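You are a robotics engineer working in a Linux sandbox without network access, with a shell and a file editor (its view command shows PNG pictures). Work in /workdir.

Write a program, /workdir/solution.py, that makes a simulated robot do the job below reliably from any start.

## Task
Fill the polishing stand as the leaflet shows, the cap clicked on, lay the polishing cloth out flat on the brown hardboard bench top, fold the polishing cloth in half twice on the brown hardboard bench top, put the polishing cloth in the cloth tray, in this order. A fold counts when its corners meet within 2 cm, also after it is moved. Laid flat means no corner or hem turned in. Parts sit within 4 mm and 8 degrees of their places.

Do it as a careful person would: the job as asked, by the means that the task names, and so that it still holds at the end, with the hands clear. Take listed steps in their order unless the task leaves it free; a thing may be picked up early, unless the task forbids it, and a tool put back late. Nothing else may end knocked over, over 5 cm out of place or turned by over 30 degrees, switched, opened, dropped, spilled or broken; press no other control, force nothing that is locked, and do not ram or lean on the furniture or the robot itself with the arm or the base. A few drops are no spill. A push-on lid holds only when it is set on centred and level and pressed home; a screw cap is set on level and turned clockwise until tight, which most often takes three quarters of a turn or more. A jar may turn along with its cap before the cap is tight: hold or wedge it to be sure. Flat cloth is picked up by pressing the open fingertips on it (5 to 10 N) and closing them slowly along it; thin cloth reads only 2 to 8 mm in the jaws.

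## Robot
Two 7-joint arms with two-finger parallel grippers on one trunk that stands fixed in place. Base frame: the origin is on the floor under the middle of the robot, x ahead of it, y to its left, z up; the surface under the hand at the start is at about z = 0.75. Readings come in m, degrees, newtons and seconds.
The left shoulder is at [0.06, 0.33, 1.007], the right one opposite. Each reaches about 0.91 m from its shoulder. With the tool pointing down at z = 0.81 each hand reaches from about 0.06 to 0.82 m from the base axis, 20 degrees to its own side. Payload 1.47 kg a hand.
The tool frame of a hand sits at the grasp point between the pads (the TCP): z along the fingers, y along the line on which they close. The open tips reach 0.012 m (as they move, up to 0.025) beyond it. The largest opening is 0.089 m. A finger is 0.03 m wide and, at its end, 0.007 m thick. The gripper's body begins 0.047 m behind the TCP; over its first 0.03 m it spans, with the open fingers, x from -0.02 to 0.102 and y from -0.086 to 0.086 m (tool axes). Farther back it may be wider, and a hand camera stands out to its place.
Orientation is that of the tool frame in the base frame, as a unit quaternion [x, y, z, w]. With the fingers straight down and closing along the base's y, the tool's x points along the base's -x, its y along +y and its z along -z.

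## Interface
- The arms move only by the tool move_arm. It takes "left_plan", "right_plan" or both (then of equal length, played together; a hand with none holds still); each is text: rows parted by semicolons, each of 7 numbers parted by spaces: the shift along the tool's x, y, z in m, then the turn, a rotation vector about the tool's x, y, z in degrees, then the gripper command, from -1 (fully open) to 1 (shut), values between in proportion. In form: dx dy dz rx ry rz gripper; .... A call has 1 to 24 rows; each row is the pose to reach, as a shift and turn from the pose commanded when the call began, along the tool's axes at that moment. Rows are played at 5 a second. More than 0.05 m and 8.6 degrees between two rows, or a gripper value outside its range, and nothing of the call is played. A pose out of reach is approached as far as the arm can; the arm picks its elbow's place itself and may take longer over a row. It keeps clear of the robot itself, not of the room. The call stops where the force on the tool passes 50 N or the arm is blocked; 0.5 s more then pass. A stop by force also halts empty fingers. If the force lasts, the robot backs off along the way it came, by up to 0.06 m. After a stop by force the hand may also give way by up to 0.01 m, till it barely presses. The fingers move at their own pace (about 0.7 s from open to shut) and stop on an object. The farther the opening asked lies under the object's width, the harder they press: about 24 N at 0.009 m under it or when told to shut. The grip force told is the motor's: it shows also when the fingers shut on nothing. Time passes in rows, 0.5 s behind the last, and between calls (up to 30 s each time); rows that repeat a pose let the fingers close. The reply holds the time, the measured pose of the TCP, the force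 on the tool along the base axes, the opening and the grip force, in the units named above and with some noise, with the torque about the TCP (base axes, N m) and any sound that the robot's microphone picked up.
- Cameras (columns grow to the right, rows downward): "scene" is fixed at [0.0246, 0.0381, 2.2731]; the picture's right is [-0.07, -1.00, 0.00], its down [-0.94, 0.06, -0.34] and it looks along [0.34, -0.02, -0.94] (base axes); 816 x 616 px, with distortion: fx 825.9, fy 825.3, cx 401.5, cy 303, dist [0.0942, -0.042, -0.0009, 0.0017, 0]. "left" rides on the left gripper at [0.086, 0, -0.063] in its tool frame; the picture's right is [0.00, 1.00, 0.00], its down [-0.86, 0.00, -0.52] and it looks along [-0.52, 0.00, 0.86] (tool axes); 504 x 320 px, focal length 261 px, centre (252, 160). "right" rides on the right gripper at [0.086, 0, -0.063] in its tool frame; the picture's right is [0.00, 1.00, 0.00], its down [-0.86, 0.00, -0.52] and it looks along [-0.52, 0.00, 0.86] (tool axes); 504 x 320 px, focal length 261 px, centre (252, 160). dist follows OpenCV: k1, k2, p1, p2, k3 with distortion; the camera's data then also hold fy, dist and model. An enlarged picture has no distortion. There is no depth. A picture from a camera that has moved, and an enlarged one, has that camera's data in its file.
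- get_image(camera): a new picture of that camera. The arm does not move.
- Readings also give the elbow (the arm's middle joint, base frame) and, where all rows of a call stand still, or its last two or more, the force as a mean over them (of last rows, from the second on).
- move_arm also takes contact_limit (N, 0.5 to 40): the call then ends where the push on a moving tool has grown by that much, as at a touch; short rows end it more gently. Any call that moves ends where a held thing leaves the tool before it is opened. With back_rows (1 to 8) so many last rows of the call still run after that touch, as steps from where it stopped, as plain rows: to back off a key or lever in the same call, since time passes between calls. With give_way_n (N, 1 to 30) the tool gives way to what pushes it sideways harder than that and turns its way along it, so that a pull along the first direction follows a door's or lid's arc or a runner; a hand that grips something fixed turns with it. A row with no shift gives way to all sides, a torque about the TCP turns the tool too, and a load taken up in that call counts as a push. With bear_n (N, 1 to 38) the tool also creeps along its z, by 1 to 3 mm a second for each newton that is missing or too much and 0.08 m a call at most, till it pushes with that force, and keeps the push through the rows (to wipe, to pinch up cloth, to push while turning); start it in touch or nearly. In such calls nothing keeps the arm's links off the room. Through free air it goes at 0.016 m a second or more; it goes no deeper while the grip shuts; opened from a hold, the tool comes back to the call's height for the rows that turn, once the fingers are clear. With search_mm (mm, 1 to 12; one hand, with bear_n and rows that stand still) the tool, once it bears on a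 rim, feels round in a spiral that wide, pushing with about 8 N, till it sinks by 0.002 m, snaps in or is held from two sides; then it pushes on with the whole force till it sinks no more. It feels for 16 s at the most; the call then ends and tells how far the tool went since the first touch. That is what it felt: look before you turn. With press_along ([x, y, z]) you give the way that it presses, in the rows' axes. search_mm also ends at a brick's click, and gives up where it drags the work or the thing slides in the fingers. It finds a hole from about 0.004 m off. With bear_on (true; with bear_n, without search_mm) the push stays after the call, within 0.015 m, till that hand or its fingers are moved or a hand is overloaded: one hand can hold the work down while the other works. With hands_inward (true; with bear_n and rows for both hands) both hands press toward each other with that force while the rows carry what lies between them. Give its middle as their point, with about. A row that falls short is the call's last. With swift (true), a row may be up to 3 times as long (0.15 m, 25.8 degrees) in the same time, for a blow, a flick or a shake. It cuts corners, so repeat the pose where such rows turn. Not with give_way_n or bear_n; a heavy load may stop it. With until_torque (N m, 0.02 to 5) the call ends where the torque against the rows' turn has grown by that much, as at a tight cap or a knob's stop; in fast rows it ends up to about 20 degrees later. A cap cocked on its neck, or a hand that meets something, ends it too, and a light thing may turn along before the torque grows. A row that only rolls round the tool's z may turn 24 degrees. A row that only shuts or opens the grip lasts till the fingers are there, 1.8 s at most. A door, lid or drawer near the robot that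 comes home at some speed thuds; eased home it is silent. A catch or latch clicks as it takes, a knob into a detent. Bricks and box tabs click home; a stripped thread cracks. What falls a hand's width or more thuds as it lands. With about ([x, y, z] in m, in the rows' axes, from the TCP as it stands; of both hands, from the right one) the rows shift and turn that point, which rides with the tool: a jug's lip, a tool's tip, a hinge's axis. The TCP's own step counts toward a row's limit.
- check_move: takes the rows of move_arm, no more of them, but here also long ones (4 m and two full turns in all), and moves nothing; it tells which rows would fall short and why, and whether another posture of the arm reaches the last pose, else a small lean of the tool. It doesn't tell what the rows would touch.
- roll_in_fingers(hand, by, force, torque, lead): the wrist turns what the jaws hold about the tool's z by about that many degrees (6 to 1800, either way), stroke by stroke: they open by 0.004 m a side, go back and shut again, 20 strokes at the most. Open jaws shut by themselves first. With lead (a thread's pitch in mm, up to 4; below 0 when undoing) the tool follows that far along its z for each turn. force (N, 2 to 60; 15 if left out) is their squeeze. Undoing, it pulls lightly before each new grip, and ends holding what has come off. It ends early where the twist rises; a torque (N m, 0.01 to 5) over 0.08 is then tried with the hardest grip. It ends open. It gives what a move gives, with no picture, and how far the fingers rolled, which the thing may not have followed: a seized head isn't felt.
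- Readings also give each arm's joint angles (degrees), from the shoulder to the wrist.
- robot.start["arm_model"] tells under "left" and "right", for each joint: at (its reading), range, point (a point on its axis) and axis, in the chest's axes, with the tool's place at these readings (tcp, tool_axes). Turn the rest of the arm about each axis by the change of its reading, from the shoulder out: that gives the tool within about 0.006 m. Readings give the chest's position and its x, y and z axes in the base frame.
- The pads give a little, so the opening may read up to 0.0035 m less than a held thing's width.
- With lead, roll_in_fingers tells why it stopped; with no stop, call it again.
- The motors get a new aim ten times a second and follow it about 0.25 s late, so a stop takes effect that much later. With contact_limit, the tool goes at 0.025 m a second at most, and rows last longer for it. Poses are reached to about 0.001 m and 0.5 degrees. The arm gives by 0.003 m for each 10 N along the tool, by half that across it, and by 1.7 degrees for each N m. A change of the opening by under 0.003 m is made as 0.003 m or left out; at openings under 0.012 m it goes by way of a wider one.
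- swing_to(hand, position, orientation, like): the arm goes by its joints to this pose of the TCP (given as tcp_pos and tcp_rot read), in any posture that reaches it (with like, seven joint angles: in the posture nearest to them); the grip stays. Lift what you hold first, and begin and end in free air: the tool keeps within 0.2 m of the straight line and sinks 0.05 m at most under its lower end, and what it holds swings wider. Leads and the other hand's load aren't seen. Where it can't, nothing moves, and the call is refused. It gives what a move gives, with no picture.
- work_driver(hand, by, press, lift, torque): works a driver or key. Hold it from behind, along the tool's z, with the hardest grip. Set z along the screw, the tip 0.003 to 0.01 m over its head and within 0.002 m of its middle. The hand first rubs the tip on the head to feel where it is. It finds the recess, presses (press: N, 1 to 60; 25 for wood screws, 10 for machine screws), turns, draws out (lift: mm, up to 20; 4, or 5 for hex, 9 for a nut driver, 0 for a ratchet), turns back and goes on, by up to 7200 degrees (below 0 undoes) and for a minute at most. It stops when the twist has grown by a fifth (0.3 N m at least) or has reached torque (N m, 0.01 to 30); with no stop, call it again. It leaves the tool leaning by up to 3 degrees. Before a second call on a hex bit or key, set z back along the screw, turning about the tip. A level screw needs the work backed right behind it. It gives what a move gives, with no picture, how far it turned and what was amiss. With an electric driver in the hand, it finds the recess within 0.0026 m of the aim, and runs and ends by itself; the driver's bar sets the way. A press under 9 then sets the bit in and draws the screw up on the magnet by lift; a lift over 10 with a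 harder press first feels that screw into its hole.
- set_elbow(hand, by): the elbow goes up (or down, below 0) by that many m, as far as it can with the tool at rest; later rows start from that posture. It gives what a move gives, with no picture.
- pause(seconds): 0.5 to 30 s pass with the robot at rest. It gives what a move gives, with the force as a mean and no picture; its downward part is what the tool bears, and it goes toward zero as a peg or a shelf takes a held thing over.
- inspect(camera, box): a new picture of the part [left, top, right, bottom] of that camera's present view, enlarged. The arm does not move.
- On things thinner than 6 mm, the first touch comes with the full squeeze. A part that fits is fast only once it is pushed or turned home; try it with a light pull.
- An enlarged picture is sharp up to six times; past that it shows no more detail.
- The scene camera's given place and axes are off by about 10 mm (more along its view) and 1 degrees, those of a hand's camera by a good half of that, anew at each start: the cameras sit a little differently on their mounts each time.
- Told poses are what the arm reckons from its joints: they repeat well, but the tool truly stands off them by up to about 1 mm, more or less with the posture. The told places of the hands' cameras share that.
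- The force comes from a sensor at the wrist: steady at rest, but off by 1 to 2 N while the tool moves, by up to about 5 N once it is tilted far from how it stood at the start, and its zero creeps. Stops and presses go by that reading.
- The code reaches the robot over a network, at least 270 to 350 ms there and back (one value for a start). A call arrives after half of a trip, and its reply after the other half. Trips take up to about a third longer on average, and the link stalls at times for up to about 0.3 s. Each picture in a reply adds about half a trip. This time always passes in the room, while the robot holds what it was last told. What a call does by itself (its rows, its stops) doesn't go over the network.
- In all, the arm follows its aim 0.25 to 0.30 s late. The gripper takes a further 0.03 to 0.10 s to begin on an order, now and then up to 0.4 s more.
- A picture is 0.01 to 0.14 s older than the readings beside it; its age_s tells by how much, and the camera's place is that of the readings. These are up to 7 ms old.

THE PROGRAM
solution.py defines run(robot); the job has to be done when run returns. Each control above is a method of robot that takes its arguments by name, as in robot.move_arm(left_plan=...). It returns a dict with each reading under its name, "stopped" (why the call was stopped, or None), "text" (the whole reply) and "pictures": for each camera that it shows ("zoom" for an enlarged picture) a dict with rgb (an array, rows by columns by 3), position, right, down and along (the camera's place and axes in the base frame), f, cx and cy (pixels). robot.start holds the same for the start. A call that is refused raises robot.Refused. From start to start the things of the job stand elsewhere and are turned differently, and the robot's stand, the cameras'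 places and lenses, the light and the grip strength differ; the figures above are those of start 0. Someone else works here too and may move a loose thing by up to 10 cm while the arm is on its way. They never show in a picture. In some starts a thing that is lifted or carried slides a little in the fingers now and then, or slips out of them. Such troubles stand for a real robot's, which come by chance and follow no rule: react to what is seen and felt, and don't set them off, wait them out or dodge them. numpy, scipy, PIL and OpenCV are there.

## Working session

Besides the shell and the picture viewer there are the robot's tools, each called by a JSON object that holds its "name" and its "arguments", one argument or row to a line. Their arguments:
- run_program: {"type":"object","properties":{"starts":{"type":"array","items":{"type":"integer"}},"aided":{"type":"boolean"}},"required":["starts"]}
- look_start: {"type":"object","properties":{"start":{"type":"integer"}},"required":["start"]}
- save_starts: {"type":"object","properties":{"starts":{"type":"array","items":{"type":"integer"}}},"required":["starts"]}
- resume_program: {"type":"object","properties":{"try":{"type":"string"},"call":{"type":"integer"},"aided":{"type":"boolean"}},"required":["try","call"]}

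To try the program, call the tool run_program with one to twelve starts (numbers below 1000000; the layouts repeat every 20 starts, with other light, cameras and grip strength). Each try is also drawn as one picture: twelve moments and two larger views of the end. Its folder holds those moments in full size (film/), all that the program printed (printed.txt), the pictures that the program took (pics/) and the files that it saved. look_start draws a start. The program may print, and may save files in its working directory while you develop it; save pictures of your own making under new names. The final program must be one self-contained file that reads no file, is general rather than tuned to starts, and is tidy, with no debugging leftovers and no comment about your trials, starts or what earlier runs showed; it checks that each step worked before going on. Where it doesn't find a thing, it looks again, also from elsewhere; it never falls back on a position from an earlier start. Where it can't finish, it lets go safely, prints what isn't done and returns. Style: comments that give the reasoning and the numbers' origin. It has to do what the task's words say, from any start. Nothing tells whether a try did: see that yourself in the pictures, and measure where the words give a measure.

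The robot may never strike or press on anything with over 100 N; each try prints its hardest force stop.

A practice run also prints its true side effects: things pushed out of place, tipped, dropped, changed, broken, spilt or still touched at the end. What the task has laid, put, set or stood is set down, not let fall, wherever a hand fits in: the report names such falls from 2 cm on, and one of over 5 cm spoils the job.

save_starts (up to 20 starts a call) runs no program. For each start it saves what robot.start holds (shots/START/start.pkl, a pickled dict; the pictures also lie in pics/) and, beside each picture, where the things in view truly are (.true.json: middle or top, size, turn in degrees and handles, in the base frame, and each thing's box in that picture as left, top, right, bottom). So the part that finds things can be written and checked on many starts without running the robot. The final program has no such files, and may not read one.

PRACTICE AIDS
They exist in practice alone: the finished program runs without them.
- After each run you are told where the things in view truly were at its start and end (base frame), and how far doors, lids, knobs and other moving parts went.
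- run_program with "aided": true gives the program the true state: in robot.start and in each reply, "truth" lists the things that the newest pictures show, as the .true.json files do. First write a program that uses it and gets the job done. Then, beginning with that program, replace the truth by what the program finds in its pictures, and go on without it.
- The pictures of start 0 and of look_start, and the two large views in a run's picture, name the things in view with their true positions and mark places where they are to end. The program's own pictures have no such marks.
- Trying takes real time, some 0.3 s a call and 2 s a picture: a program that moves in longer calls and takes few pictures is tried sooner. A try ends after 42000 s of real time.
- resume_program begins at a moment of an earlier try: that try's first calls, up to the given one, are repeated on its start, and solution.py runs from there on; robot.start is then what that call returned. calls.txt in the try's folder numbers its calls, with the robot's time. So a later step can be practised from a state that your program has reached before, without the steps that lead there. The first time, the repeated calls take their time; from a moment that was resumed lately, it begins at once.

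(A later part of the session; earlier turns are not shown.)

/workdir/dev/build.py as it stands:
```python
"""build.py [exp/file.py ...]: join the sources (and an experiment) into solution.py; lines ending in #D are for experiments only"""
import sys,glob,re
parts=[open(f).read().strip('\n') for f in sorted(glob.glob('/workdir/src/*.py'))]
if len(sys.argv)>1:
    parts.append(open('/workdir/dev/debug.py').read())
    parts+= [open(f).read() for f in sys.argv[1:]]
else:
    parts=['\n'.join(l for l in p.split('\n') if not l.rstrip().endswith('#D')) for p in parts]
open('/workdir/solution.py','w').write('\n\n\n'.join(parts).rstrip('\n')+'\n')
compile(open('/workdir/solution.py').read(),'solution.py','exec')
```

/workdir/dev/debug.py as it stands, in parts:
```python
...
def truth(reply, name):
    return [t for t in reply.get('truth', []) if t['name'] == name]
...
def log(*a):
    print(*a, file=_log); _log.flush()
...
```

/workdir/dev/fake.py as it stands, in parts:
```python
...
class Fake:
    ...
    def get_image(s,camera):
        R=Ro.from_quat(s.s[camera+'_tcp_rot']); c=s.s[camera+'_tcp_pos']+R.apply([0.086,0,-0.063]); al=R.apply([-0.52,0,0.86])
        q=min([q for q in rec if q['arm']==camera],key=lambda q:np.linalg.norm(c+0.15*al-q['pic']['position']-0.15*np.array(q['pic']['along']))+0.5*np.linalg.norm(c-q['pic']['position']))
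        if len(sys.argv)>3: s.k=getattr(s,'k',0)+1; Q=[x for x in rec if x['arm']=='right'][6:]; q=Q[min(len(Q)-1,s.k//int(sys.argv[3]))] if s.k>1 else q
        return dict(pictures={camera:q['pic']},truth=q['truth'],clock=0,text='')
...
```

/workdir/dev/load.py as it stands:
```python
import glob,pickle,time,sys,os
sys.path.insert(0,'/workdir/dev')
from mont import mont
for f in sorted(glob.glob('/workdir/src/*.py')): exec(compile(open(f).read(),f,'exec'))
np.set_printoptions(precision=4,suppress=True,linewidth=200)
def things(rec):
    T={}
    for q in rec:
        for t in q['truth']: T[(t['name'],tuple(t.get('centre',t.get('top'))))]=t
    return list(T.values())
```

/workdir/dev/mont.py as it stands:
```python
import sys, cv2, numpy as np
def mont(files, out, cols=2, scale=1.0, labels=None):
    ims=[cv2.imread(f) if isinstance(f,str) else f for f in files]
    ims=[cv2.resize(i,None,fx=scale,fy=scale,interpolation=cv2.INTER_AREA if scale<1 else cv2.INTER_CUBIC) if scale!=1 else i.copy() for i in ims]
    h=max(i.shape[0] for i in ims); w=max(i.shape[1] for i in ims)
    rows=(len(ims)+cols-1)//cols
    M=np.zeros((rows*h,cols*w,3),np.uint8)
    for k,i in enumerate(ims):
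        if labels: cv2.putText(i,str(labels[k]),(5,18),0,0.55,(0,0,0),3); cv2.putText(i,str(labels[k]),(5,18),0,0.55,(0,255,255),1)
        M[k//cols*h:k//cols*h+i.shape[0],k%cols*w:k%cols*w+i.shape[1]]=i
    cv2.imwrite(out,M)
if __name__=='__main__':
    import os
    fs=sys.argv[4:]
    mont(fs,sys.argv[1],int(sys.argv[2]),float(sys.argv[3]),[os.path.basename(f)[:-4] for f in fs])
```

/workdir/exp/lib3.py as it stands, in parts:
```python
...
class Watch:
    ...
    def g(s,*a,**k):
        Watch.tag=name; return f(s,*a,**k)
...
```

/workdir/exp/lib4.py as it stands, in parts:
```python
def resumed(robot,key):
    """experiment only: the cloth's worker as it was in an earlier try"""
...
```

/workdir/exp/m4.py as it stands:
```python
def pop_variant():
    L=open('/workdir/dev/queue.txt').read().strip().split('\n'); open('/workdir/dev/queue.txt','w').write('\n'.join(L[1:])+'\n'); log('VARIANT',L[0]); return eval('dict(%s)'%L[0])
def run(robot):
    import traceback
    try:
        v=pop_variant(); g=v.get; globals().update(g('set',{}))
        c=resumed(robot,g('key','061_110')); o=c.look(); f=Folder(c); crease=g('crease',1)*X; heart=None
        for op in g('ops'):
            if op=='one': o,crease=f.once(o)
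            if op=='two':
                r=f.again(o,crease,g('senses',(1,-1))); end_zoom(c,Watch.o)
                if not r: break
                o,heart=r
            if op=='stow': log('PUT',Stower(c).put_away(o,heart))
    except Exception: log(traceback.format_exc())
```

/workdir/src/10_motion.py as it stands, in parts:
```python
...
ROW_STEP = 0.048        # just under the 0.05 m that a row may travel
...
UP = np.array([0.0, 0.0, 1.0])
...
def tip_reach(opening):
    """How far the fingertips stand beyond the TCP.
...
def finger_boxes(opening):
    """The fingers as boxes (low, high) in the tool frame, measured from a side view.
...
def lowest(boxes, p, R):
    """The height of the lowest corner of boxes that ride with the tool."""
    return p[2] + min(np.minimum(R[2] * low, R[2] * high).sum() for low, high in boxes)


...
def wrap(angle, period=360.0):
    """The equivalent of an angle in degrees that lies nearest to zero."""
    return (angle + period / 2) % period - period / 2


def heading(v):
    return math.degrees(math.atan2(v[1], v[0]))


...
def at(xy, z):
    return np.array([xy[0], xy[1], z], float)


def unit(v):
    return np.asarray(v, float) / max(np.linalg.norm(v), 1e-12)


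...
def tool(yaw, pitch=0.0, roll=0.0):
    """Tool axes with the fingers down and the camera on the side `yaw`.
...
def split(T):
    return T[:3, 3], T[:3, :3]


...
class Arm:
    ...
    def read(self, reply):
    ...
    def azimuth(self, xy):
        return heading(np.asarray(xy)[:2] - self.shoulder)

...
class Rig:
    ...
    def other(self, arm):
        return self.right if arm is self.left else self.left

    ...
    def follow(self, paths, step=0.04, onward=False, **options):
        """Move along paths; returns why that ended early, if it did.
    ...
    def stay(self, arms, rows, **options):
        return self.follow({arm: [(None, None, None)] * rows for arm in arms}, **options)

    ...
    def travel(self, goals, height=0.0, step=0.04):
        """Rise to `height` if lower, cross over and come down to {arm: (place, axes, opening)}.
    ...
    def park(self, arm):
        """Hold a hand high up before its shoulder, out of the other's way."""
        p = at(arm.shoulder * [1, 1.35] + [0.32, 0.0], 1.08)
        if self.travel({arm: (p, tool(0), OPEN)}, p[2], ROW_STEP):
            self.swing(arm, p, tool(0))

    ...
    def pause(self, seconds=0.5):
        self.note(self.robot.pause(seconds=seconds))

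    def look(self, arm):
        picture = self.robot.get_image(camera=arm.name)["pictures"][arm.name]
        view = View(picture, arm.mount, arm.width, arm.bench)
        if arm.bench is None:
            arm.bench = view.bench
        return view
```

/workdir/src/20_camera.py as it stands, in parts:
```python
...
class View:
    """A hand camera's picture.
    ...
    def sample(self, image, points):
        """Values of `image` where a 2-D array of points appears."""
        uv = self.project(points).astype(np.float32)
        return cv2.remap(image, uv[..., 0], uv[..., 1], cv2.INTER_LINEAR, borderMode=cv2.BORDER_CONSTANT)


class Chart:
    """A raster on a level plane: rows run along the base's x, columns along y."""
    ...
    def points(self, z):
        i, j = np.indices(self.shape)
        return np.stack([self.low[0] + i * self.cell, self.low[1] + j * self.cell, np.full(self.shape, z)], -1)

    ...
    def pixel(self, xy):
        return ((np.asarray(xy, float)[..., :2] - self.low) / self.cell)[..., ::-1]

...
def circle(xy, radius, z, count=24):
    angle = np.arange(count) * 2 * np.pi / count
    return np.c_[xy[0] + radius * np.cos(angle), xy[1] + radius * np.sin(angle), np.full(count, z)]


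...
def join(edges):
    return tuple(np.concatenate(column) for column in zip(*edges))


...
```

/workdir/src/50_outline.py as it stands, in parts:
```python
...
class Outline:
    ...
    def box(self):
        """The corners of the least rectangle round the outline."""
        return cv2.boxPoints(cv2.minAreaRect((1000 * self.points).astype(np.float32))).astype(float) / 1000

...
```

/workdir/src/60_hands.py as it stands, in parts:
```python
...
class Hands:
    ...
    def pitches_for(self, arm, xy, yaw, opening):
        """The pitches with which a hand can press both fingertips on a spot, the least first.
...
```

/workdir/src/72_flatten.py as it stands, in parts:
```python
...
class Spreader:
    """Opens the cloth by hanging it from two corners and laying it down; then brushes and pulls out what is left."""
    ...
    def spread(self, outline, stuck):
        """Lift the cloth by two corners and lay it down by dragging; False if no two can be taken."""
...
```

```bash
cd /workdir && cat dev/hem.py | head -30; sed -n 1,140p src/20_camera.py
```

```text
"""montage of the enlarged views kept by w2.hems: hem.py out cols files"""
import sys,pickle
exec(open('/workdir/dev/load.py').read())
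out,cols=sys.argv[1],int(sys.argv[2]); ims=[]
for f in sys.argv[3:]:
    d=pickle.load(open(f,'rb')); e=d['views'][0]; v=View(e['pic'],e['mount'],0.089,e['bench'])
    m=d['box'].mean(0); ch=Chart(m-0.185,m+0.185,0.001); pts=ch.points(d['z']+0.004)
    im=v.sample(v.rgb,pts)[...,::-1].copy()
    for q in d['C']: cv2.circle(im,tuple(ch.pixel(q[:2]).round().astype(int).tolist()),2,(255,0,0),-1)
    im=np.ascontiguousarray(im[::-1,::-1]); cv2.putText(im,f.split('start')[1].replace('.pkl','').replace('/hem',''),(2,12),0,0.45,(255,255,255),1)
    cv2.putText(im,' '.join('%.0f'%(1000*q[2]-750) for q in d['C']),(2,364),0,0.45,(255,255,255),1); ims.append(cv2.resize(im,(370,370)))
while len(ims)%cols: ims.append(np.zeros_like(ims[0]))
cv2.imwrite(out,np.vstack([np.hstack(ims[i:i+cols]) for i in range(0,len(ims),cols)]))
# ----------------------------------------------------------------------------
# Pictures
# ----------------------------------------------------------------------------


# The hand camera in the tool frame, from the robot's description: its place,
# and its right, down and along axes as columns.
CAMERA_PLACE = np.array([0.0865, 0.0, -0.0633])
CAMERA_AXES = np.array([[0.0, -0.856, -0.517], [1.0, 0.0, 0.0], [0.0, -0.517, 0.856]])


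class View:
    """A hand camera's picture.

    `mount` corrects the camera's told pose: a shift in m and a rotation
    vector in radians, both along the camera's own axes. `bench` is the
    bench's colour as this camera showed it before, if known.
    """

    def __init__(self, picture, mount=np.zeros(6), opening=OPEN, bench=None):
        self.rgb = np.ascontiguousarray(picture["rgb"], np.uint8)
        self.f, self.centre = float(picture["f"]), np.array([picture["cx"], picture["cy"]], float)
        self.told_place = np.array(picture["position"], float)
        axes = np.array([picture["right"], picture["down"], picture["along"]], float).T
        self.told_axes = Rotation.from_matrix(axes).as_matrix()
        R = Rotation.from_matrix(self.told_axes @ CAMERA_AXES.T).as_matrix()
        self.tool = frame(self.told_place - R @ CAMERA_PLACE, R)
        self.opening, self.masks = opening, {}
        self.bench = bench_colour(self.rgb, bench)
        self.correct(mount)

    @cached_property
    def tone(self):
        """Log ratios of red and of blue to green, and log green, each less the bench's.

        Measured against the bench they hardly change with exposure or colour cast.
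        """
        rgb = cv2.GaussianBlur(self.rgb.astype(np.float32), (0, 0), 0.7)
        r, g, b = cv2.split(np.log((rgb + 6) / (self.bench + 6)))
        return np.dstack([r - g, b - g, g])

    def mask(self, colour):
        if colour not in self.masks:
            self.masks[colour] = self.classify(colour)
        return self.masks[colour]

    def classify(self, colour):
        """1.0 where the picture has this colour; the bounds lie between the things' measured tones."""
        r, b, g = cv2.split(self.tone)
        yellowness = -(r + b)
        # In full sun red and green clip, and yellow shows only as a lack of blue.
        lit = self.rgb[..., :2].min(axis=2).astype(np.float32)
        pale = (lit > 240) * np.clip((lit - self.rgb[..., 2] - 12) / 30, 0, 1)
        rules = {
            "bench": lambda: (np.hypot(r - 0.03, b + 0.02) < 0.14) & (yellowness < 0.1) & (g > -0.9) & (g < 0.3),
            "brown": lambda: (r > 0.11 - 0.1 * np.minimum(g, 0)) & (b > -0.11 - 0.85 * r),
            "white": lambda: (r < -0.12) & (b > 0.02) & (b < 0.36) & (yellowness < 0.2) & (g > -0.3),
            "shaded white": lambda: (r < -0.1) & (b > -0.1) & (b < 0.36) & (yellowness < 0.25) & (g > -0.6),
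            "green": lambda: (r < -0.52) & (b < 0.08),
            "blue": lambda: (r < -0.5) & (b > 0.22) & (yellowness > 0.03),
            "navy": lambda: (b > 0.33) & (yellowness < 0.03),
            "yellow": lambda: np.maximum((yellowness > 0.33) & (r > np.interp(g, [-0.3, 0], [-0.3, -0.42])), pale),
            "wood": lambda: (yellowness > 0.1) & (yellowness < 0.36) & (b < 0.07),
            "grey": lambda: (r < -0.15) & (b > 0.12) & (np.abs(yellowness) < 0.15) & (g < 0.25),
        }
        return rules[colour]().astype(np.float32)

    @cached_property
    def clear(self):
        """1.0 where the hand's own fingers do not hide the scene."""
        clear = np.ones(self.rgb.shape[:2], np.float32)
        for low, high in finger_boxes(self.opening):
            self.fill(clear, moved(self.tool, box_corners(low, high)), 0.0)
        return cv2.erode(clear, np.ones((5, 5), np.uint8))

    def without(self, things):
        """A copy in which all that these things cover counts as unseen."""
        view = copy.copy(self)
        view.clear = self.clear.copy()
        for thing in things:
            if np.all((moved(thing.T, thing.shape.points) - self.place) @ self.axes[:, 2] > 0.01):
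                view.clear *= 1 - cv2.dilate(thing.shape.silhouette(self, thing.T), np.ones((3, 3), np.uint8))
        return view

    def besides(self, colour):
        """A copy in which all of a colour counts as unseen."""
        view = copy.copy(self)
        view.clear = self.clear * (1 - cv2.dilate(self.mask(colour), np.ones((3, 3), np.uint8)))
        return view

    def fill(self, image, points, value):
        """Paint the convex outline of points in space."""
        pixels = np.clip(self.project(points), -5000, 5000)
        cv2.fillConvexPoly(image, cv2.convexHull(np.round(pixels * 8).astype(np.int32)), value, shift=3)
        return image

    def correct(self, mount):
        self.place = self.told_place + self.told_axes @ mount[:3]
        self.axes = self.told_axes @ Rotation.from_rotvec(mount[3:6]).as_matrix()

    def project(self, points):
        """Pixel indices of points; the told centre counts from the first pixel's corner."""
        local = (np.asarray(points, float) - self.place) @ self.axes
        return self.f * local[..., :2] / np.maximum(local[..., 2:], 1e-4) + self.centre - 0.5

    def rays(self, pixels):
        flat = (np.asarray(pixels, float) + 0.5 - self.centre) / self.f
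        return np.concatenate([flat, np.ones_like(flat[..., :1])], -1) @ self.axes.T

    def on_plane(self, pixels, z):
        rays = self.rays(pixels)
        return self.place + rays * ((z - self.place[2]) / np.minimum(rays[..., 2:], -1e-3))

    def sees(self, points, margin=2):
        """Which points are in the picture and not behind a finger."""
        uv = self.project(points)
        rows, columns = self.rgb.shape[:2]
        inside = ((uv[..., 0] >= margin) & (uv[..., 0] <= columns - 1 - margin)
                  & (uv[..., 1] >= margin) & (uv[..., 1] <= rows - 1 - margin))
        u, v = np.moveaxis(np.where(inside[..., None], uv, 0).round().astype(int), -1, 0)
        return inside & (self.clear[v, u] > 0)

    def sample(self, image, points):
        """Values of `image` where a 2-D array of points appears."""
        uv = self.project(points).astype(np.float32)
        return cv2.remap(image, uv[..., 0], uv[..., 1], cv2.INTER_LINEAR, borderMode=cv2.BORDER_CONSTANT)


class Chart:
    """A raster on a level plane: rows run along the base's x, columns along y."""

    def __init__(self, low, high, cell):
        self.low, self.cell = np.array(low, float), cell
        self.shape = tuple(np.ceil((np.array(high) - self.low) / cell).astype(int) + 1)

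    def points(self, z):
        i, j = np.indices(self.shape)
        return np.stack([self.low[0] + i * self.cell, self.low[1] + j * self.cell, np.full(self.shape, z)], -1)

    def place(self, pixels):
```

```bash
cd /workdir && cat > dev/hem.py <<'E'
"""montage of the enlarged views kept by hems: hem.py out cols px files"""
import sys,pickle
exec(open('/workdir/dev/load.py').read())
out,cols,px=sys.argv[1],int(sys.argv[2]),int(sys.argv[3]); ims=[]
for f in sys.argv[4:]:
    d=pickle.load(open(f,'rb')); e=d['views'][int(os.environ.get('V',0))]; v=View(e['pic'],e['mount'],0.089,e['bench'])
    m=d['box'].mean(0); h=np.array([0.105,0.175 if 'drape' in f else 0.105]); ch=Chart(m-h,m+h,0.21/px); pts=ch.points(d['z']+0.004)
    im=v.sample(v.rgb,pts)[...,::-1].copy()
    for q in d['C']: cv2.circle(im,tuple(ch.pixel(q[:2]).round().astype(int).tolist()),2,(255,0,0),-1)
    D=np.sort(spatial.distance.pdist(d['C']))*1000
    im=np.ascontiguousarray(im[::-1,::-1]); cv2.putText(im,f.split('start')[1].replace('.pkl','').replace('/hem','')[:6]+' G%.0f'%D[1 if 'drape' in f else -1],(2,12),0,0.45,(255,255,255),1)
    cv2.putText(im,' '.join('%.0f'%(1000*q[2]-750) for q in d['C']),(2,px-4),0,0.4,(255,255,255),1); ims.append(im[:px,:int(px*h[1]/h[0])])
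while len(ims)%cols: ims.append(np.zeros_like(ims[0]))
cv2.imwrite(out,np.vstack([np.hstack(ims[i:i+cols]) for i in range(0,len(ims),cols)]))
E
python3 dev/hem.py /tmp/m.png 7 230 runs/099*/hem_*carry.pkl; python3 dev/hem.py /tmp/m2.png 5 190 runs/099*/hem_*drape.pkl
```

```text
(no output)
```

View /tmp/m.png

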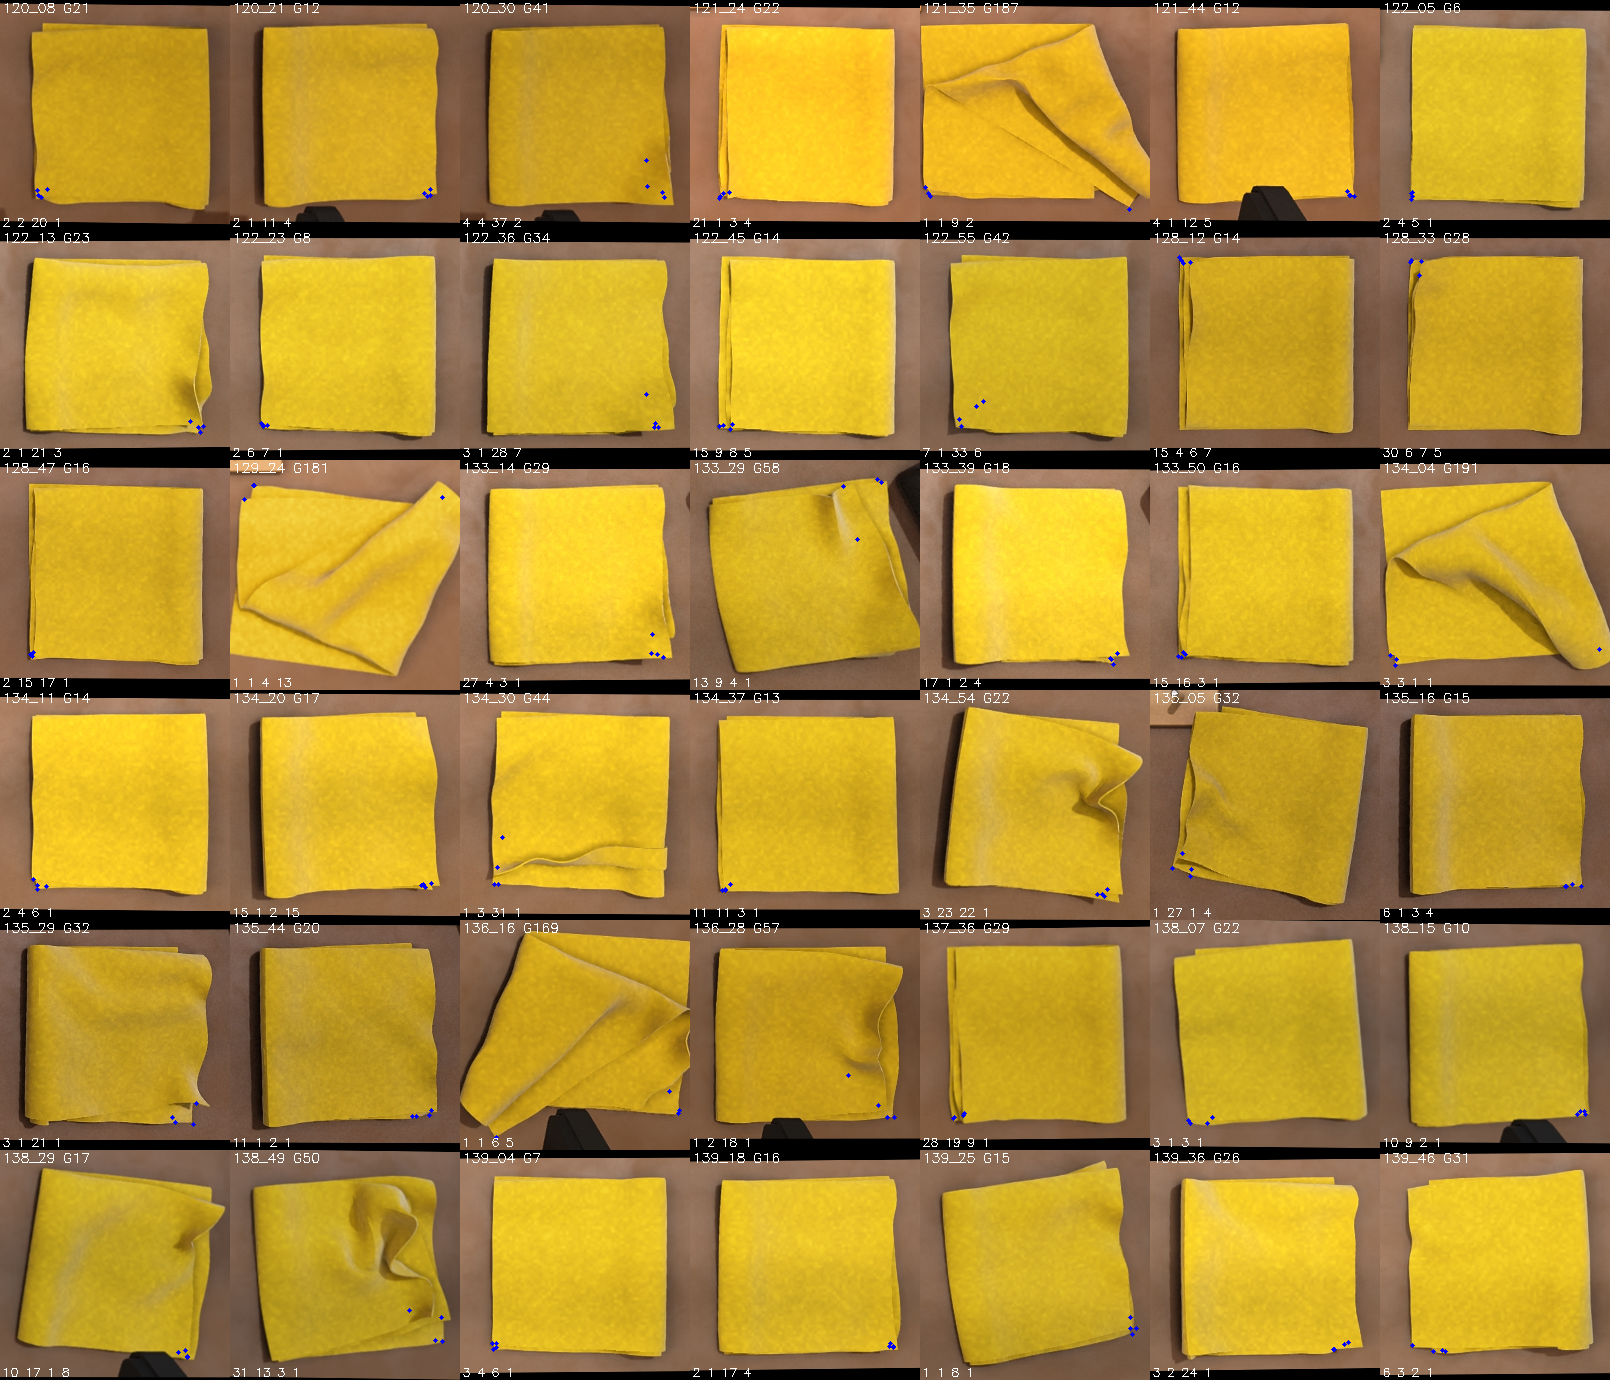

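View /tmp/m2.png

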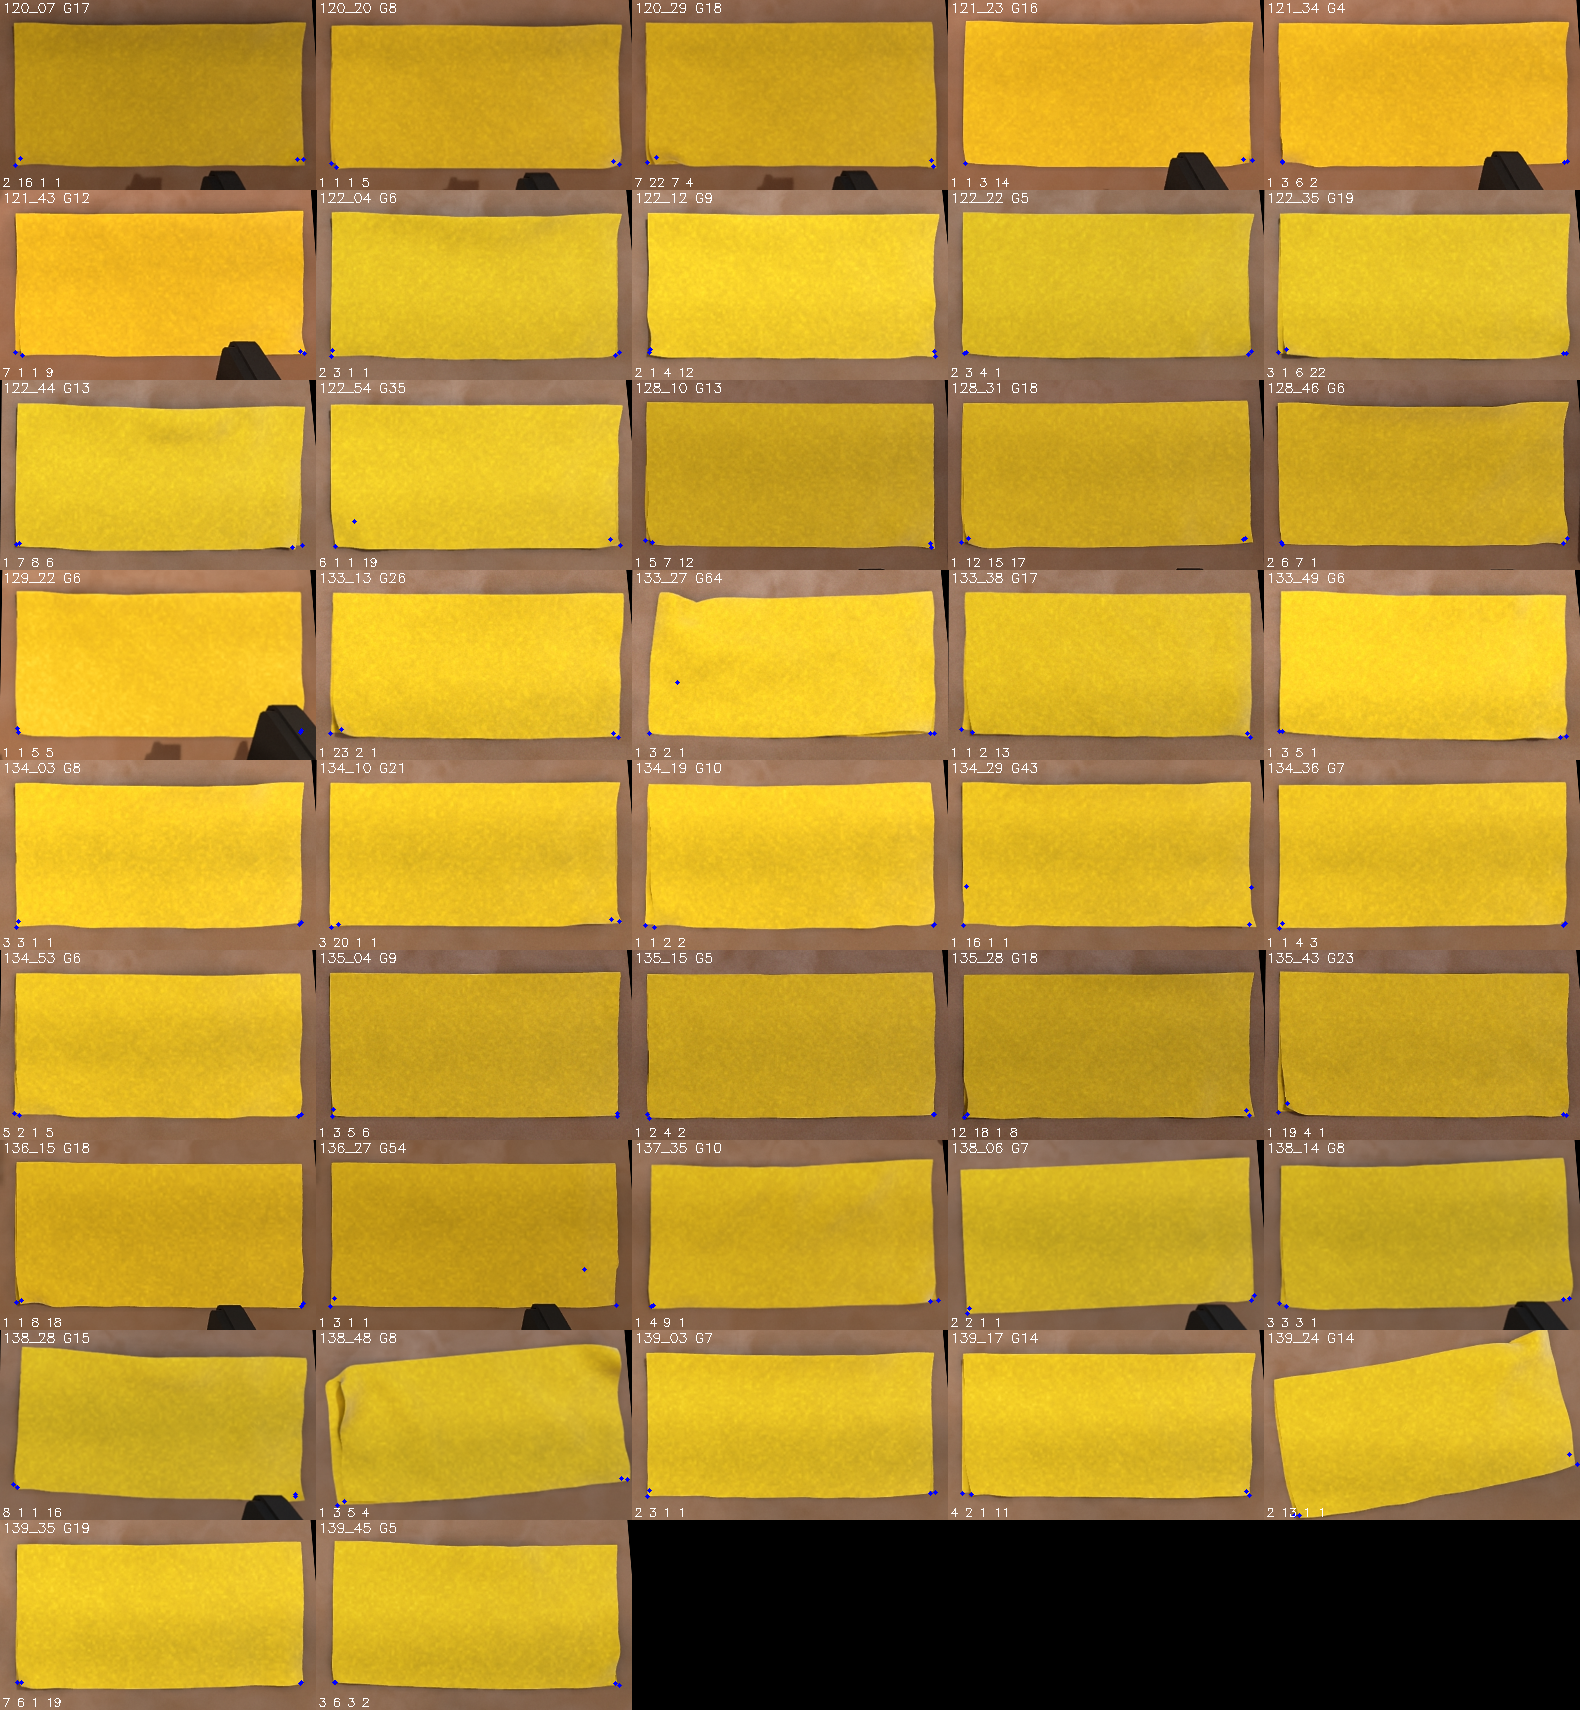

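```bash
cd /workdir && cat > dev/seq.py <<'E'
import sys,re,glob
for a in sys.argv[2:]:
    f=glob.glob('/workdir/runs/%s_start%s/log.txt'%(sys.argv[1],a))[0]; out=[]; n=0; act=''
    for l in open(f):
        if l.startswith('LOOK'): p=l.split(); tag=p[1]; n+=1; share=float(p[6]); flat='F' if 'flat True' in l else ''
        elif l.startswith('  spread sense'): p=l.split(); act='%s%s%s'%('+' if p[2]=='1' else '-','e' if p[8]=='1' else '','s' if p[6]=='1' else '')
        elif 'failed' in l: act+='X'
        elif 'no way to spread' in l: act='!'
        elif l.startswith('  TRUE'):
            C=eval(l[l.index('at [[')+3:]); out.append('%d:%s%s %.0f%s[%s]'%(n,tag[:2],act,100*share,flat,' '.join(str(c[2]) for c in C))); act=''
        elif l.startswith('RESULT'): out.append('\n   ')
    print(a,' '.join(out))
E
python3 dev/seq.py 099 120 122 133 139 128
```

```text
120 1:he 31[1 1 1 1] 2:sp- 74[3 3 2 1] 3:sp- 103[1 1 4 1] 4:br 103[1 1 3 1] 5:sp+e 103[1 14 9 7] 6:br 103F[1 11 9 7] 7:dr 52[2 16 1 1] 8:ca 26[2 2 20 1] 
    9:sw 26[2 2 19 1] 10:st 25[6 7 19 5] 11:ag 21[6 7 19 5] 12:ga 31[1 1 1 1] 13:sp- 42[11 25 3 32] 14:sp- 44[2 33 14 1] 15:sp-s 48[16 18 5 1] 16:sp+e 48[4 15 8 7] 17:sp+es 79[12 3 1 13] 18:sp+e 102[1 9 11 2] 19:pu 102F[1 9 7 2] 20:dr 53[1 1 1 5] 21:ca 26[2 1 11 4] 
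    22:ag 26[2 1 11 4] 23:ga 24[1 1 5 1] 24:sp+e 39[16 15 2 37] 25:sp- 75[3 19 1 1] 26:sp- 87[1 4 7 15] 27:sp- 101[2 20 1 1] 28:pu 102F[2 20 1 1] 29:dr 53[7 22 7 4] 30:ca 27[4 4 37 2] 
    31:ag 27[4 4 37 2] 32:ga 21[1 33 56 15] 33:ga! 19[1 1 26 1] 34:sp- 72[8 26 15 1] 35:sp- 82[12 3 6 5] 36:sp- 66[31 1 1 3] 37:sp-s 74[10 1 5 1] 38:sp-s 82[34 22 1 10] 39:sp+e 83[1 1 3 1] 40:sp- 83[3 17 1 3] 41:sp- 70[1 1 29 12] 42:sp-s 76[3 19 1 3] 43:sp-s 75[1 1 3 5] 44:sp-s 76[11 3 1 3] 45:sp-s 72[1 1 8 23] 46:sp-s 76[4 18 1 14] 47:sp+es 75[1 1 4 2] 48:ga 27[20 1 3 21] 49:sp- 54[15 6 12 19] 50:sp- 75[1 22 1 10] 51:sp- 102[7 4 1 16]
122 1:he 32[1 1 1 1] 2:sp+ 101[1 1 1 8] 3:pu 102F[1 1 1 6] 4:dr 52[2 3 1 1] 5:ca 26[2 4 5 1] 
    6:sw 26[2 4 6 1] 7:st 24[6 8 10 5] 8:ag 22[6 8 10 5] 9:ga 23[1 1 4 28] 10:sp- 37[1 28 35 9] 11:sp- 101[1 1 1 11] 12:dr 52[2 1 4 12] 13:ca 26[2 1 21 3] 
    14:ag 26[2 1 21 3] 15:ga 24[1 1 7 1] 16:sp- 33[1 1 4 20] 17:sp+e 60[2 1 1 1] 18:sp+e 90[13 15 4 1] 19:sp- 100[1 7 1 26] 20:br 100[1 7 1 18] 21:pu 102F[1 3 1 18] 22:dr 52[2 3 4 1] 23:ca 26[2 6 7 1] 
    24:ag 26[2 6 7 1] 25:ga 28[1 1 3 2] 26:sp+ 20[1 2 5 22] 27:sp-s 27[1 26 3 8] 28:sp-s 56[1 1 1 1] 29:sp- 90[6 14 13 1] 30:sp+e 84[1 9 1 27] 31:sp- 90[7 5 33 1] 32:sp- 92[8 1 1 24] 33:sp- 101[9 17 10 1] 34:sp+e 102[1 1 1 21] 35:dr 52[3 1 6 22] 36:ca 26[3 1 28 7] 
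    37:ag 26[3 1 28 7] 38:ga 29[1 1 3 1] 39:ga! 35[9 1 6 1] 40:sp+e 55[1 4 4 14] 41:sp+e 81[3 7 6 15] 42:sp+e 97[1 3 3 12] 43:sp+e 100F[6 6 6 1] 44:dr 52[1 7 8 6] 45:ca 26[15 9 8 5] 
    46:ag 26[15 9 8 5] 47:ga 30[1 37 5 1] 48:sp- 77[8 1 2 11] 49:sp- 81[21 18 6 13] 50:sp- 96[3 4 4 1] 51:pu 97[2 3 4 1] 52:pu 98[2 3 1 1] 53:sp- 102F[6 16 5 18] 54:dr 52[6 1 1 19] 55:ca 26[7 1 33 6] 
    56:ag 26[7 1 33 6] 57:ga 21[4 1 1 9] 58:ga! 34[1 7 1 19] 59:sp+e 46[1 21 6 7]
133 1:he 31[1 1 1 1] 2:sp- 40[1 4 1 1] 3:sp- 53[1 1 10 27] 4:sp- 65[2 4 1 18] 5:sp- 67[5 1 3 28] 6:sp-s 47[19 1 1 3] 7:sp-s 32[1 1 8 1] 8:sp-s 64[15 3 5 5] 9:sp-s 90[1 3 5 1] 10:sp+e 90[1 1 1 2] 11:sp+e 103[14 23 1 1] 12:br 103F[14 22 1 1] 13:dr 53[1 23 2 1] 14:ca 27[27 4 3 1] 
    15:ag 27[27 4 3 1] 16:ga 23[1 13 1 1] 17:sp- 28[1 4 1 11] 18:ga! 33[2 16 1 11] 19:sp+ 26[8 14 21 12] 20:sp-s 26[4 17 1 1] 21:sp+s 33[1 8 24 10] 22:sp-s 41[6 1 12 8] 23:sp- 70[12 8 6 15] 24:sp- 97[1 1 1 12] 25:pu 98[1 1 1 12] 26:pu 101[1 1 2 14] 27:dr 50[1 3 2 1] 28:sw 50[1 3 1 1] 29:ca 27[13 9 4 1] 
    30:ag 27[13 9 4 1] 31:ga 36[9 4 24 12] 32:sp-X 38[3 1 17 14] 33:sp+s 48[23 11 1 1] 34:sp+ 63[8 3 15 4] 35:sp- 85[1 15 23 1] 36:sp- 100[1 1 1 10] 37:pu 102F[1 1 1 11] 38:dr 52[1 1 2 13] 39:ca 26[17 1 2 4] 
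    40:sw 26[18 1 2 4] 41:st 24[19 8 9 10] 42:ag 23[19 8 9 10] 43:ga 21[9 5 25 32] 44:ga! 31[9 5 9 1] 45:sp+ 86[1 1 4 7] 46:sp- 80[1 5 1 1] 47:sp+ 95[8 1 1 10] 48:br 102F[8 1 1 10] 49:dr 52[1 3 5 1] 50:ca 26[15 16 3 1] 
    51:ag 26[15 16 3 1] 52:ga 31[15 4 1 1] 53:sp+ 71[15 8 1 14]
139 1:he 37[1 1 1 1] 2:sp+e 102F[1 2 3 3] 3:dr 52[2 3 1 1] 4:ca 26[3 4 6 1] 
    5:sw 26[3 4 6 1] 6:st 26[7 8 10 5] 7:ag 20[7 8 10 5] 8:ga 17[1 24 26 45] 9:ga! 21[1 31 73 18] 10:sp+ 36[13 6 1 15] 11:sp+e 43[1 11 1 1] 12:sp- 44[1 1 7 1] 13:sp-s 42[2 6 5 1] 14:sp-s 60[1 2 1 1] 15:sp- 88[1 29 4 1] 16:sp- 102F[3 1 1 9] 17:dr 53[4 2 1 11] 18:ca 27[2 1 17 4] 
    19:ag 26[2 1 17 4] 20:ga 27[1 1 6 1] 21:ga! 21[1 3 1 9] 22:sp+e 77[1 13 1 11] 23:sp+e 102F[1 11 3 1] 24:dr 51[2 13 1 1] 25:ca 26[1 1 8 1] 
    26:ag 26[1 1 8 1] 27:ga 31[1 28 3 1] 28:sp+e 50[17 1 1 1] 29:sp+e 46[7 11 1 3] 30:sp-s 68[1 1 10 5] 31:sp- 101[1 6 1 1] 32:br 101[1 6 1 1] 33:sp+e 102[1 5 9 17] 34:br 102F[1 5 9 14] 35:dr 52[7 6 1 19] 36:ca 26[3 2 24 1] 
    37:ag 26[3 2 24 1] 38:ga 18[1 1 13 15] 39:sp+e 53[1 7 1 22] 40:sp+e 42[4 13 7 12] 41:sp+s 72[1 21 7 13] 42:sp+e 78[3 1 1 13] 43:sp+e 87[5 14 31 11] 44:sp+e 102F[1 4 1 1] 45:dr 52[3 6 3 2] 46:ca 26[6 3 2 1] 
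    47:ag 26[6 3 2 1] 48:ga 25[19 15 1 1] 49:sp+e 29[18 8 10 10] 50:sp-s 39[1 7 21 1] 51:sp+e 48[1 1 1 23] 52:sp+e 47[1 11 4 25] 53:sp+es 89[1 7 7 16] 54:sp+e 102F[11 5 5 13]
128 1:he 28[1 1 1 1] 2:sp- 54[7 1 1 1] 3:sp+e 45[1 12 1 3] 4:sp+es 40[4 12 1 18] 5:sp-s 83[1 8 1 1] 6:sp- 93[2 1 9 19] 7:sp+e 88[1 7 32 15] 8:sp+e 103[5 22 7 11] 9:br 103F[5 8 7 11] 10:dr 53[1 5 7 12] 11:sw 52[1 6 8 12] 12:ca 26[15 4 6 7] 
    13:sw 26[15 4 6 7] 14:st 26[15 4 6 7] 15:ag 26[15 4 6 7] 16:st 27[15 4 6 7] 17:ag 26[15 4 6 7] 18:st 26[15 4 6 7] 19:ag 26[15 4 6 7] 20:st 27[15 4 6 7] 21:ag 26[15 4 6 7] 22:ag 26[15 4 6 7] 23:sp- 23[18 6 9 15] 24:sp-s 46[12 8 10 5] 25:sp- 79[1 1 16 13] 26:sp- 93[15 10 1 4] 27:sp- 100[1 2 15 4] 28:sp- 101[1 11 1 1] 29:sp+e 103[2 1 9 16] 30:br 103F[2 1 9 15] 31:dr 53[1 12 15 17] 32:sw 52[1 12 15 18] 33:ca 26[30 6 7 5] 
    34:ag 26[30 6 7 5] 35:ga 33[1 1 1 1] 36:sp+e 60[1 2 14 13] 37:sp- 36[1 2 1 1] 38:sp-s 34[1 18 1 1] 39:sp-s 30[1 1 4 7] 40:sp-s 56[2 7 1 1] 41:sp-s 58[1 6 1 4] 42:sp+es 40[1 7 20 1] 43:sp+s 92[3 23 5 4] 44:sp+e 101[1 7 1 1] 45:pu 102F[1 7 1 1] 46:dr 51[2 6 7 1] 47:ca 26[2 15 17 1] 
    48:ag 26[2 15 17 1] 49:ga 23[3 19 17 1] 50:sp- 42[1 1 9 10] 51:sp- 84[6 22 3 6] 52:sw! 81[6 22 3 4] 53:sp- 98[1 1 1 2] 54:br 98[1 1 1 2] 55:pu 101[1 1 1 3] 56:br 96[1 1 1 3] 57:sp- 102[5 19 14 1] 58:sp- 102[2 1 1 8] 59:br 102[2 1 1 8] 60:sp- 88[47 18 19 1] 61:sw! 92[4 24 11 1] 62:sp- 102F[1 1 1 11]
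```

```bash
cd /workdir && cat dev/state.py; python3 dev/state.py 099 139 133 122 120 134; ls dev/state
```

```text
"""state.py run starts...: what a resumed cloth experiment needs, from that run's records"""
exec(open('/workdir/dev/load.py').read())
log=lambda *a:None
run=sys.argv[1]
for n in sys.argv[2:]:
    d='/workdir/runs/%s_start%s/'%(run,n); rec=pickle.load(open(d+'rec.pkl','rb')); txt=open(d+'log.txt').read().split('\n')
    nums=lambda l:[float(x) for x in re.findall(r'-?\d+\.\d*(?:e-?\d+)?',l)]
    last=lambda k:nums([l for l in txt if l.startswith(k)][-1])
    st=last('stand'); tr=last('tray ['); z=last('calibrate')[6]
    arm=lambda a:[q for q in rec if q['arm']==a]
    mount={a:arm(a)[-1]['mount'] for a in('left','right')}; col={a:arm(a)[-1]['bench'] for a in('left','right')}
    V=lambda a,k:[View(q['pic'],mount[a],q['w'],col[a]) for q in arm(a)[:k]]
    b=Bench(); b.z=z; stand=Thing(STAND,frame(st[:3],turn(UP,st[3]))); L=V('left',10); b.add(L); b.find_leaflet(L,stand); b.add(V('right',6))
    clocks={int(l.split()[0]):float(l.split()[1]) for l in open(d+'calls.txt') if l[0].isdigit()}
    pickle.dump(dict(mount=mount,col=col,z=z,stand=stand.T,tray=frame(at(tr[:2],z),turn(UP,tr[2])),site=np.array(last('site')[:2]),bench={k:v for k,v in vars(b).items() if k!='chart'},clocks=clocks),open('/workdir/dev/state/%s_%s.pkl'%(run,n),'wb'))
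011_0.pkl
011_1.pkl
011_13.pkl
011_15.pkl
011_18.pkl
011_2.pkl
011_4.pkl
011_6.pkl
011_7.pkl
011_8.pkl
011_9.pkl
018_2.pkl
061_104.pkl
061_106.pkl
061_110.pkl
061_111.pkl
061_112.pkl
099_120.pkl
099_122.pkl
099_133.pkl
099_134.pkl
099_139.pkl
```

```bash
cd /workdir && cat > exp/i1.py <<'E'
def true_now(rig,arm):
    r=rig.robot.get_image(camera=arm.name); t=truth(r,'polishing cloth'); return np.array(t[0]['own_corners'])
def iron_tests(c,o,k,kinds):
    rig,hands=c.rig,c.hands; C=Watch.C; xy=C[k,:2]; apex=min(o.box,key=lambda b:np.linalg.norm(b-xy)); out=unit(apex-o.box.mean(0))
    arm=min(rig.arms,key=lambda a:np.linalg.norm(xy-a.shoulder)); rig.park(rig.other(arm))
    az=arm.azimuth(xy); yaw=az+wrap(heading(out)+90-az,180); pitch=next(hands.pitches_for(arm,apex,yaw,0.0),0); R=tool(yaw,pitch)
    P=lambda back,h:(at(apex-back*out-tip_reach(0)*R[:2,2],c.z+h-lowest(finger_boxes(0.0),np.zeros(3),R)),R,0.0)
    rig.travel({arm:P(0.06,0.04)},c.z+0.14,ROW_STEP); res=['corner %d pitch %d z%.0f'%(k,pitch,1000*C[k,2]-750)]
    for kind,back,force,rows in kinds:
        rig.follow({arm:[P(0.06,0.04),P(0.06,0.006)]},0.01,onward=True)
        if kind=='press':
            rig.follow({arm:[P(back,0.005)]},0.008,onward=True); rig.stay([arm],rows,onward=True,bear_n=force)
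        if kind=='wipe':
            rig.stay([arm],4,onward=True,bear_n=force); rig.follow({arm:[(at(P(back,0)[0],arm.p[2]),None,None)]},0.06/rows,onward=True,bear_n=force)
        rig.follow({arm:[(arm.p+0.05*UP,None,None)]},0.015,onward=True); rig.pause(1.0); N=true_now(rig,arm)
        res.append('| %s %d %dN %dr: z%.0f d%.0f'%(kind,1000*back,force,rows,1000*N[k,2]-750,1000*(N[k,:2]-xy)@out))
    rig.pause(5); res.append('| later z%.0f'%(1000*true_now(rig,arm)[k,2]-750)); log('  SCAN',*res)
def run(robot):
    import traceback
    try:
        v=pop_variant(); g=v.get; globals().update(g('set',{}))
        c=resumed(robot,g('key','099_139')); o=c.look(); sp=Spreader(c); done=0
        for n in range(g('spreads',4)):
            sp.spread(o,False); o=c.look(); log('  SCAN spread share %.2f'%o.share,(1000*Watch.C[:,2]-750).round())
            ks=[k for k in range(4) if Watch.C[k,2]>0.759]
            if ks and o.share>0.95:
                for k in ks: iron_tests(c,o,k,g('kinds')[done%len(g('kinds'))]); done+=1
                o=c.look()
            if done>=g('count',3): break
    except Exception: log(traceback.format_exc())
E
python3 dev/build.py exp/lib3.py exp/lib4.py exp/m4.py exp/i1.py && cat > dev/queue.txt <<'E'
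spreads=5,count=3,kinds=[[('press',0.018,5,5),('press',0.018,5,48),('press',0.018,25,20),('wipe',0.0,3,12)],[('wipe',0.0,3,12),('press',0.027,10,15),('press',0.01,10,15)],[('press',0.027,20,15),('press',0.012,20,15)]]
E
```

```text
(no output)
```

{"name": "resume_program", "arguments": {
  "try": "099_start139",
  "call": 81,
  "aided": true
}}

```text
start 139: the program ran to its end; ended at 514 s after 141 calls; force stops 0; side effects: none; picture: runs/100_start139/film.png
truly, at the start (base frame, m): compound bar middle [0.55, 0.543, 0.78], turned -8.0 degrees; compound bar middle [0.305, 0.213, 0.78], turned 46.0 degrees; compound bar middle [0.398, 0.193, 0.78], turned 40.0 degrees; compound bar middle [0.274, 0.264, 0.78], turned 65.0 degrees; felt wheel middle [0.405, 0.256, 0.76], turned 162.0 degrees; felt wheel middle [0.378, 0.542, 0.76], turned -130.0 degrees; felt wheel middle [0.274, 0.461, 0.76], turned 86.0 degrees; felt wheel middle [0.408, 0.353, 0.76], turned -154.0 degrees; alloy polish middle [0.343, 0.454, 0.795], turned -44.0 degrees; polish cap middle [0.323, 0.337, 0.758], turned -80.0 degrees; polishing cloth middle [0.443, 0.037, 0.77], its own corners [[0.526, 0.095, 0.751], [0.534, -0.018, 0.751], [0.471, -0.085, 0.751], [0.29, 0.097, 0.751]], 39% lying open; brown hardboard bench top top [0.6, 0.06, 0.75], turned -90.0 degrees; polish tray top [0.471, -0.352, 0.754], turned -75.0 degrees; polishing stand middle [0.535, 0.395, 0.769], turned -90.0 degrees; cloth tray middle [0.471, -0.352, 0.765], turned -75.0 degrees
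truly, at the end (base frame, m): compound bar middle [0.55, 0.543, 0.78], turned -8.0 degrees; compound bar middle [0.499, 0.64, 0.78], turned 46.0 degrees; compound bar middle [0.42, 0.639, 0.78], turned 40.0 degrees; compound bar middle [0.34, 0.64, 0.78], turned 64.0 degrees; felt wheel middle [0.3, 0.559, 0.76], turned 162.0 degrees; felt wheel middle [0.378, 0.542, 0.76], turned -130.0 degrees; felt wheel middle [0.274, 0.461, 0.76], turned 86.0 degrees; felt wheel middle [0.408, 0.353, 0.76], turned -154.0 degrees; alloy polish middle [0.343, 0.454, 0.795], turned -44.0 degrees; polish cap middle [0.323, 0.337, 0.758], turned -80.0 degrees; polishing cloth middle [0.452, 0.021, 0.751], its own corners [[0.605, 0.176, 0.753], [0.298, 0.168, 0.764], [0.301, -0.141, 0.751], [0.61, -0.123, 0.751]], 99% lying open; brown hardboard bench top top [0.6, 0.06, 0.75], turned -90.0 degrees; polish tray top [0.471, -0.352, 0.754], turned -75.0 degrees; cloth tray middle [0.471, -0.352, 0.765], turned -75.0 degrees; polishing stand middle [0.535, 0.395, 0.769], turned -90.0 degrees
```

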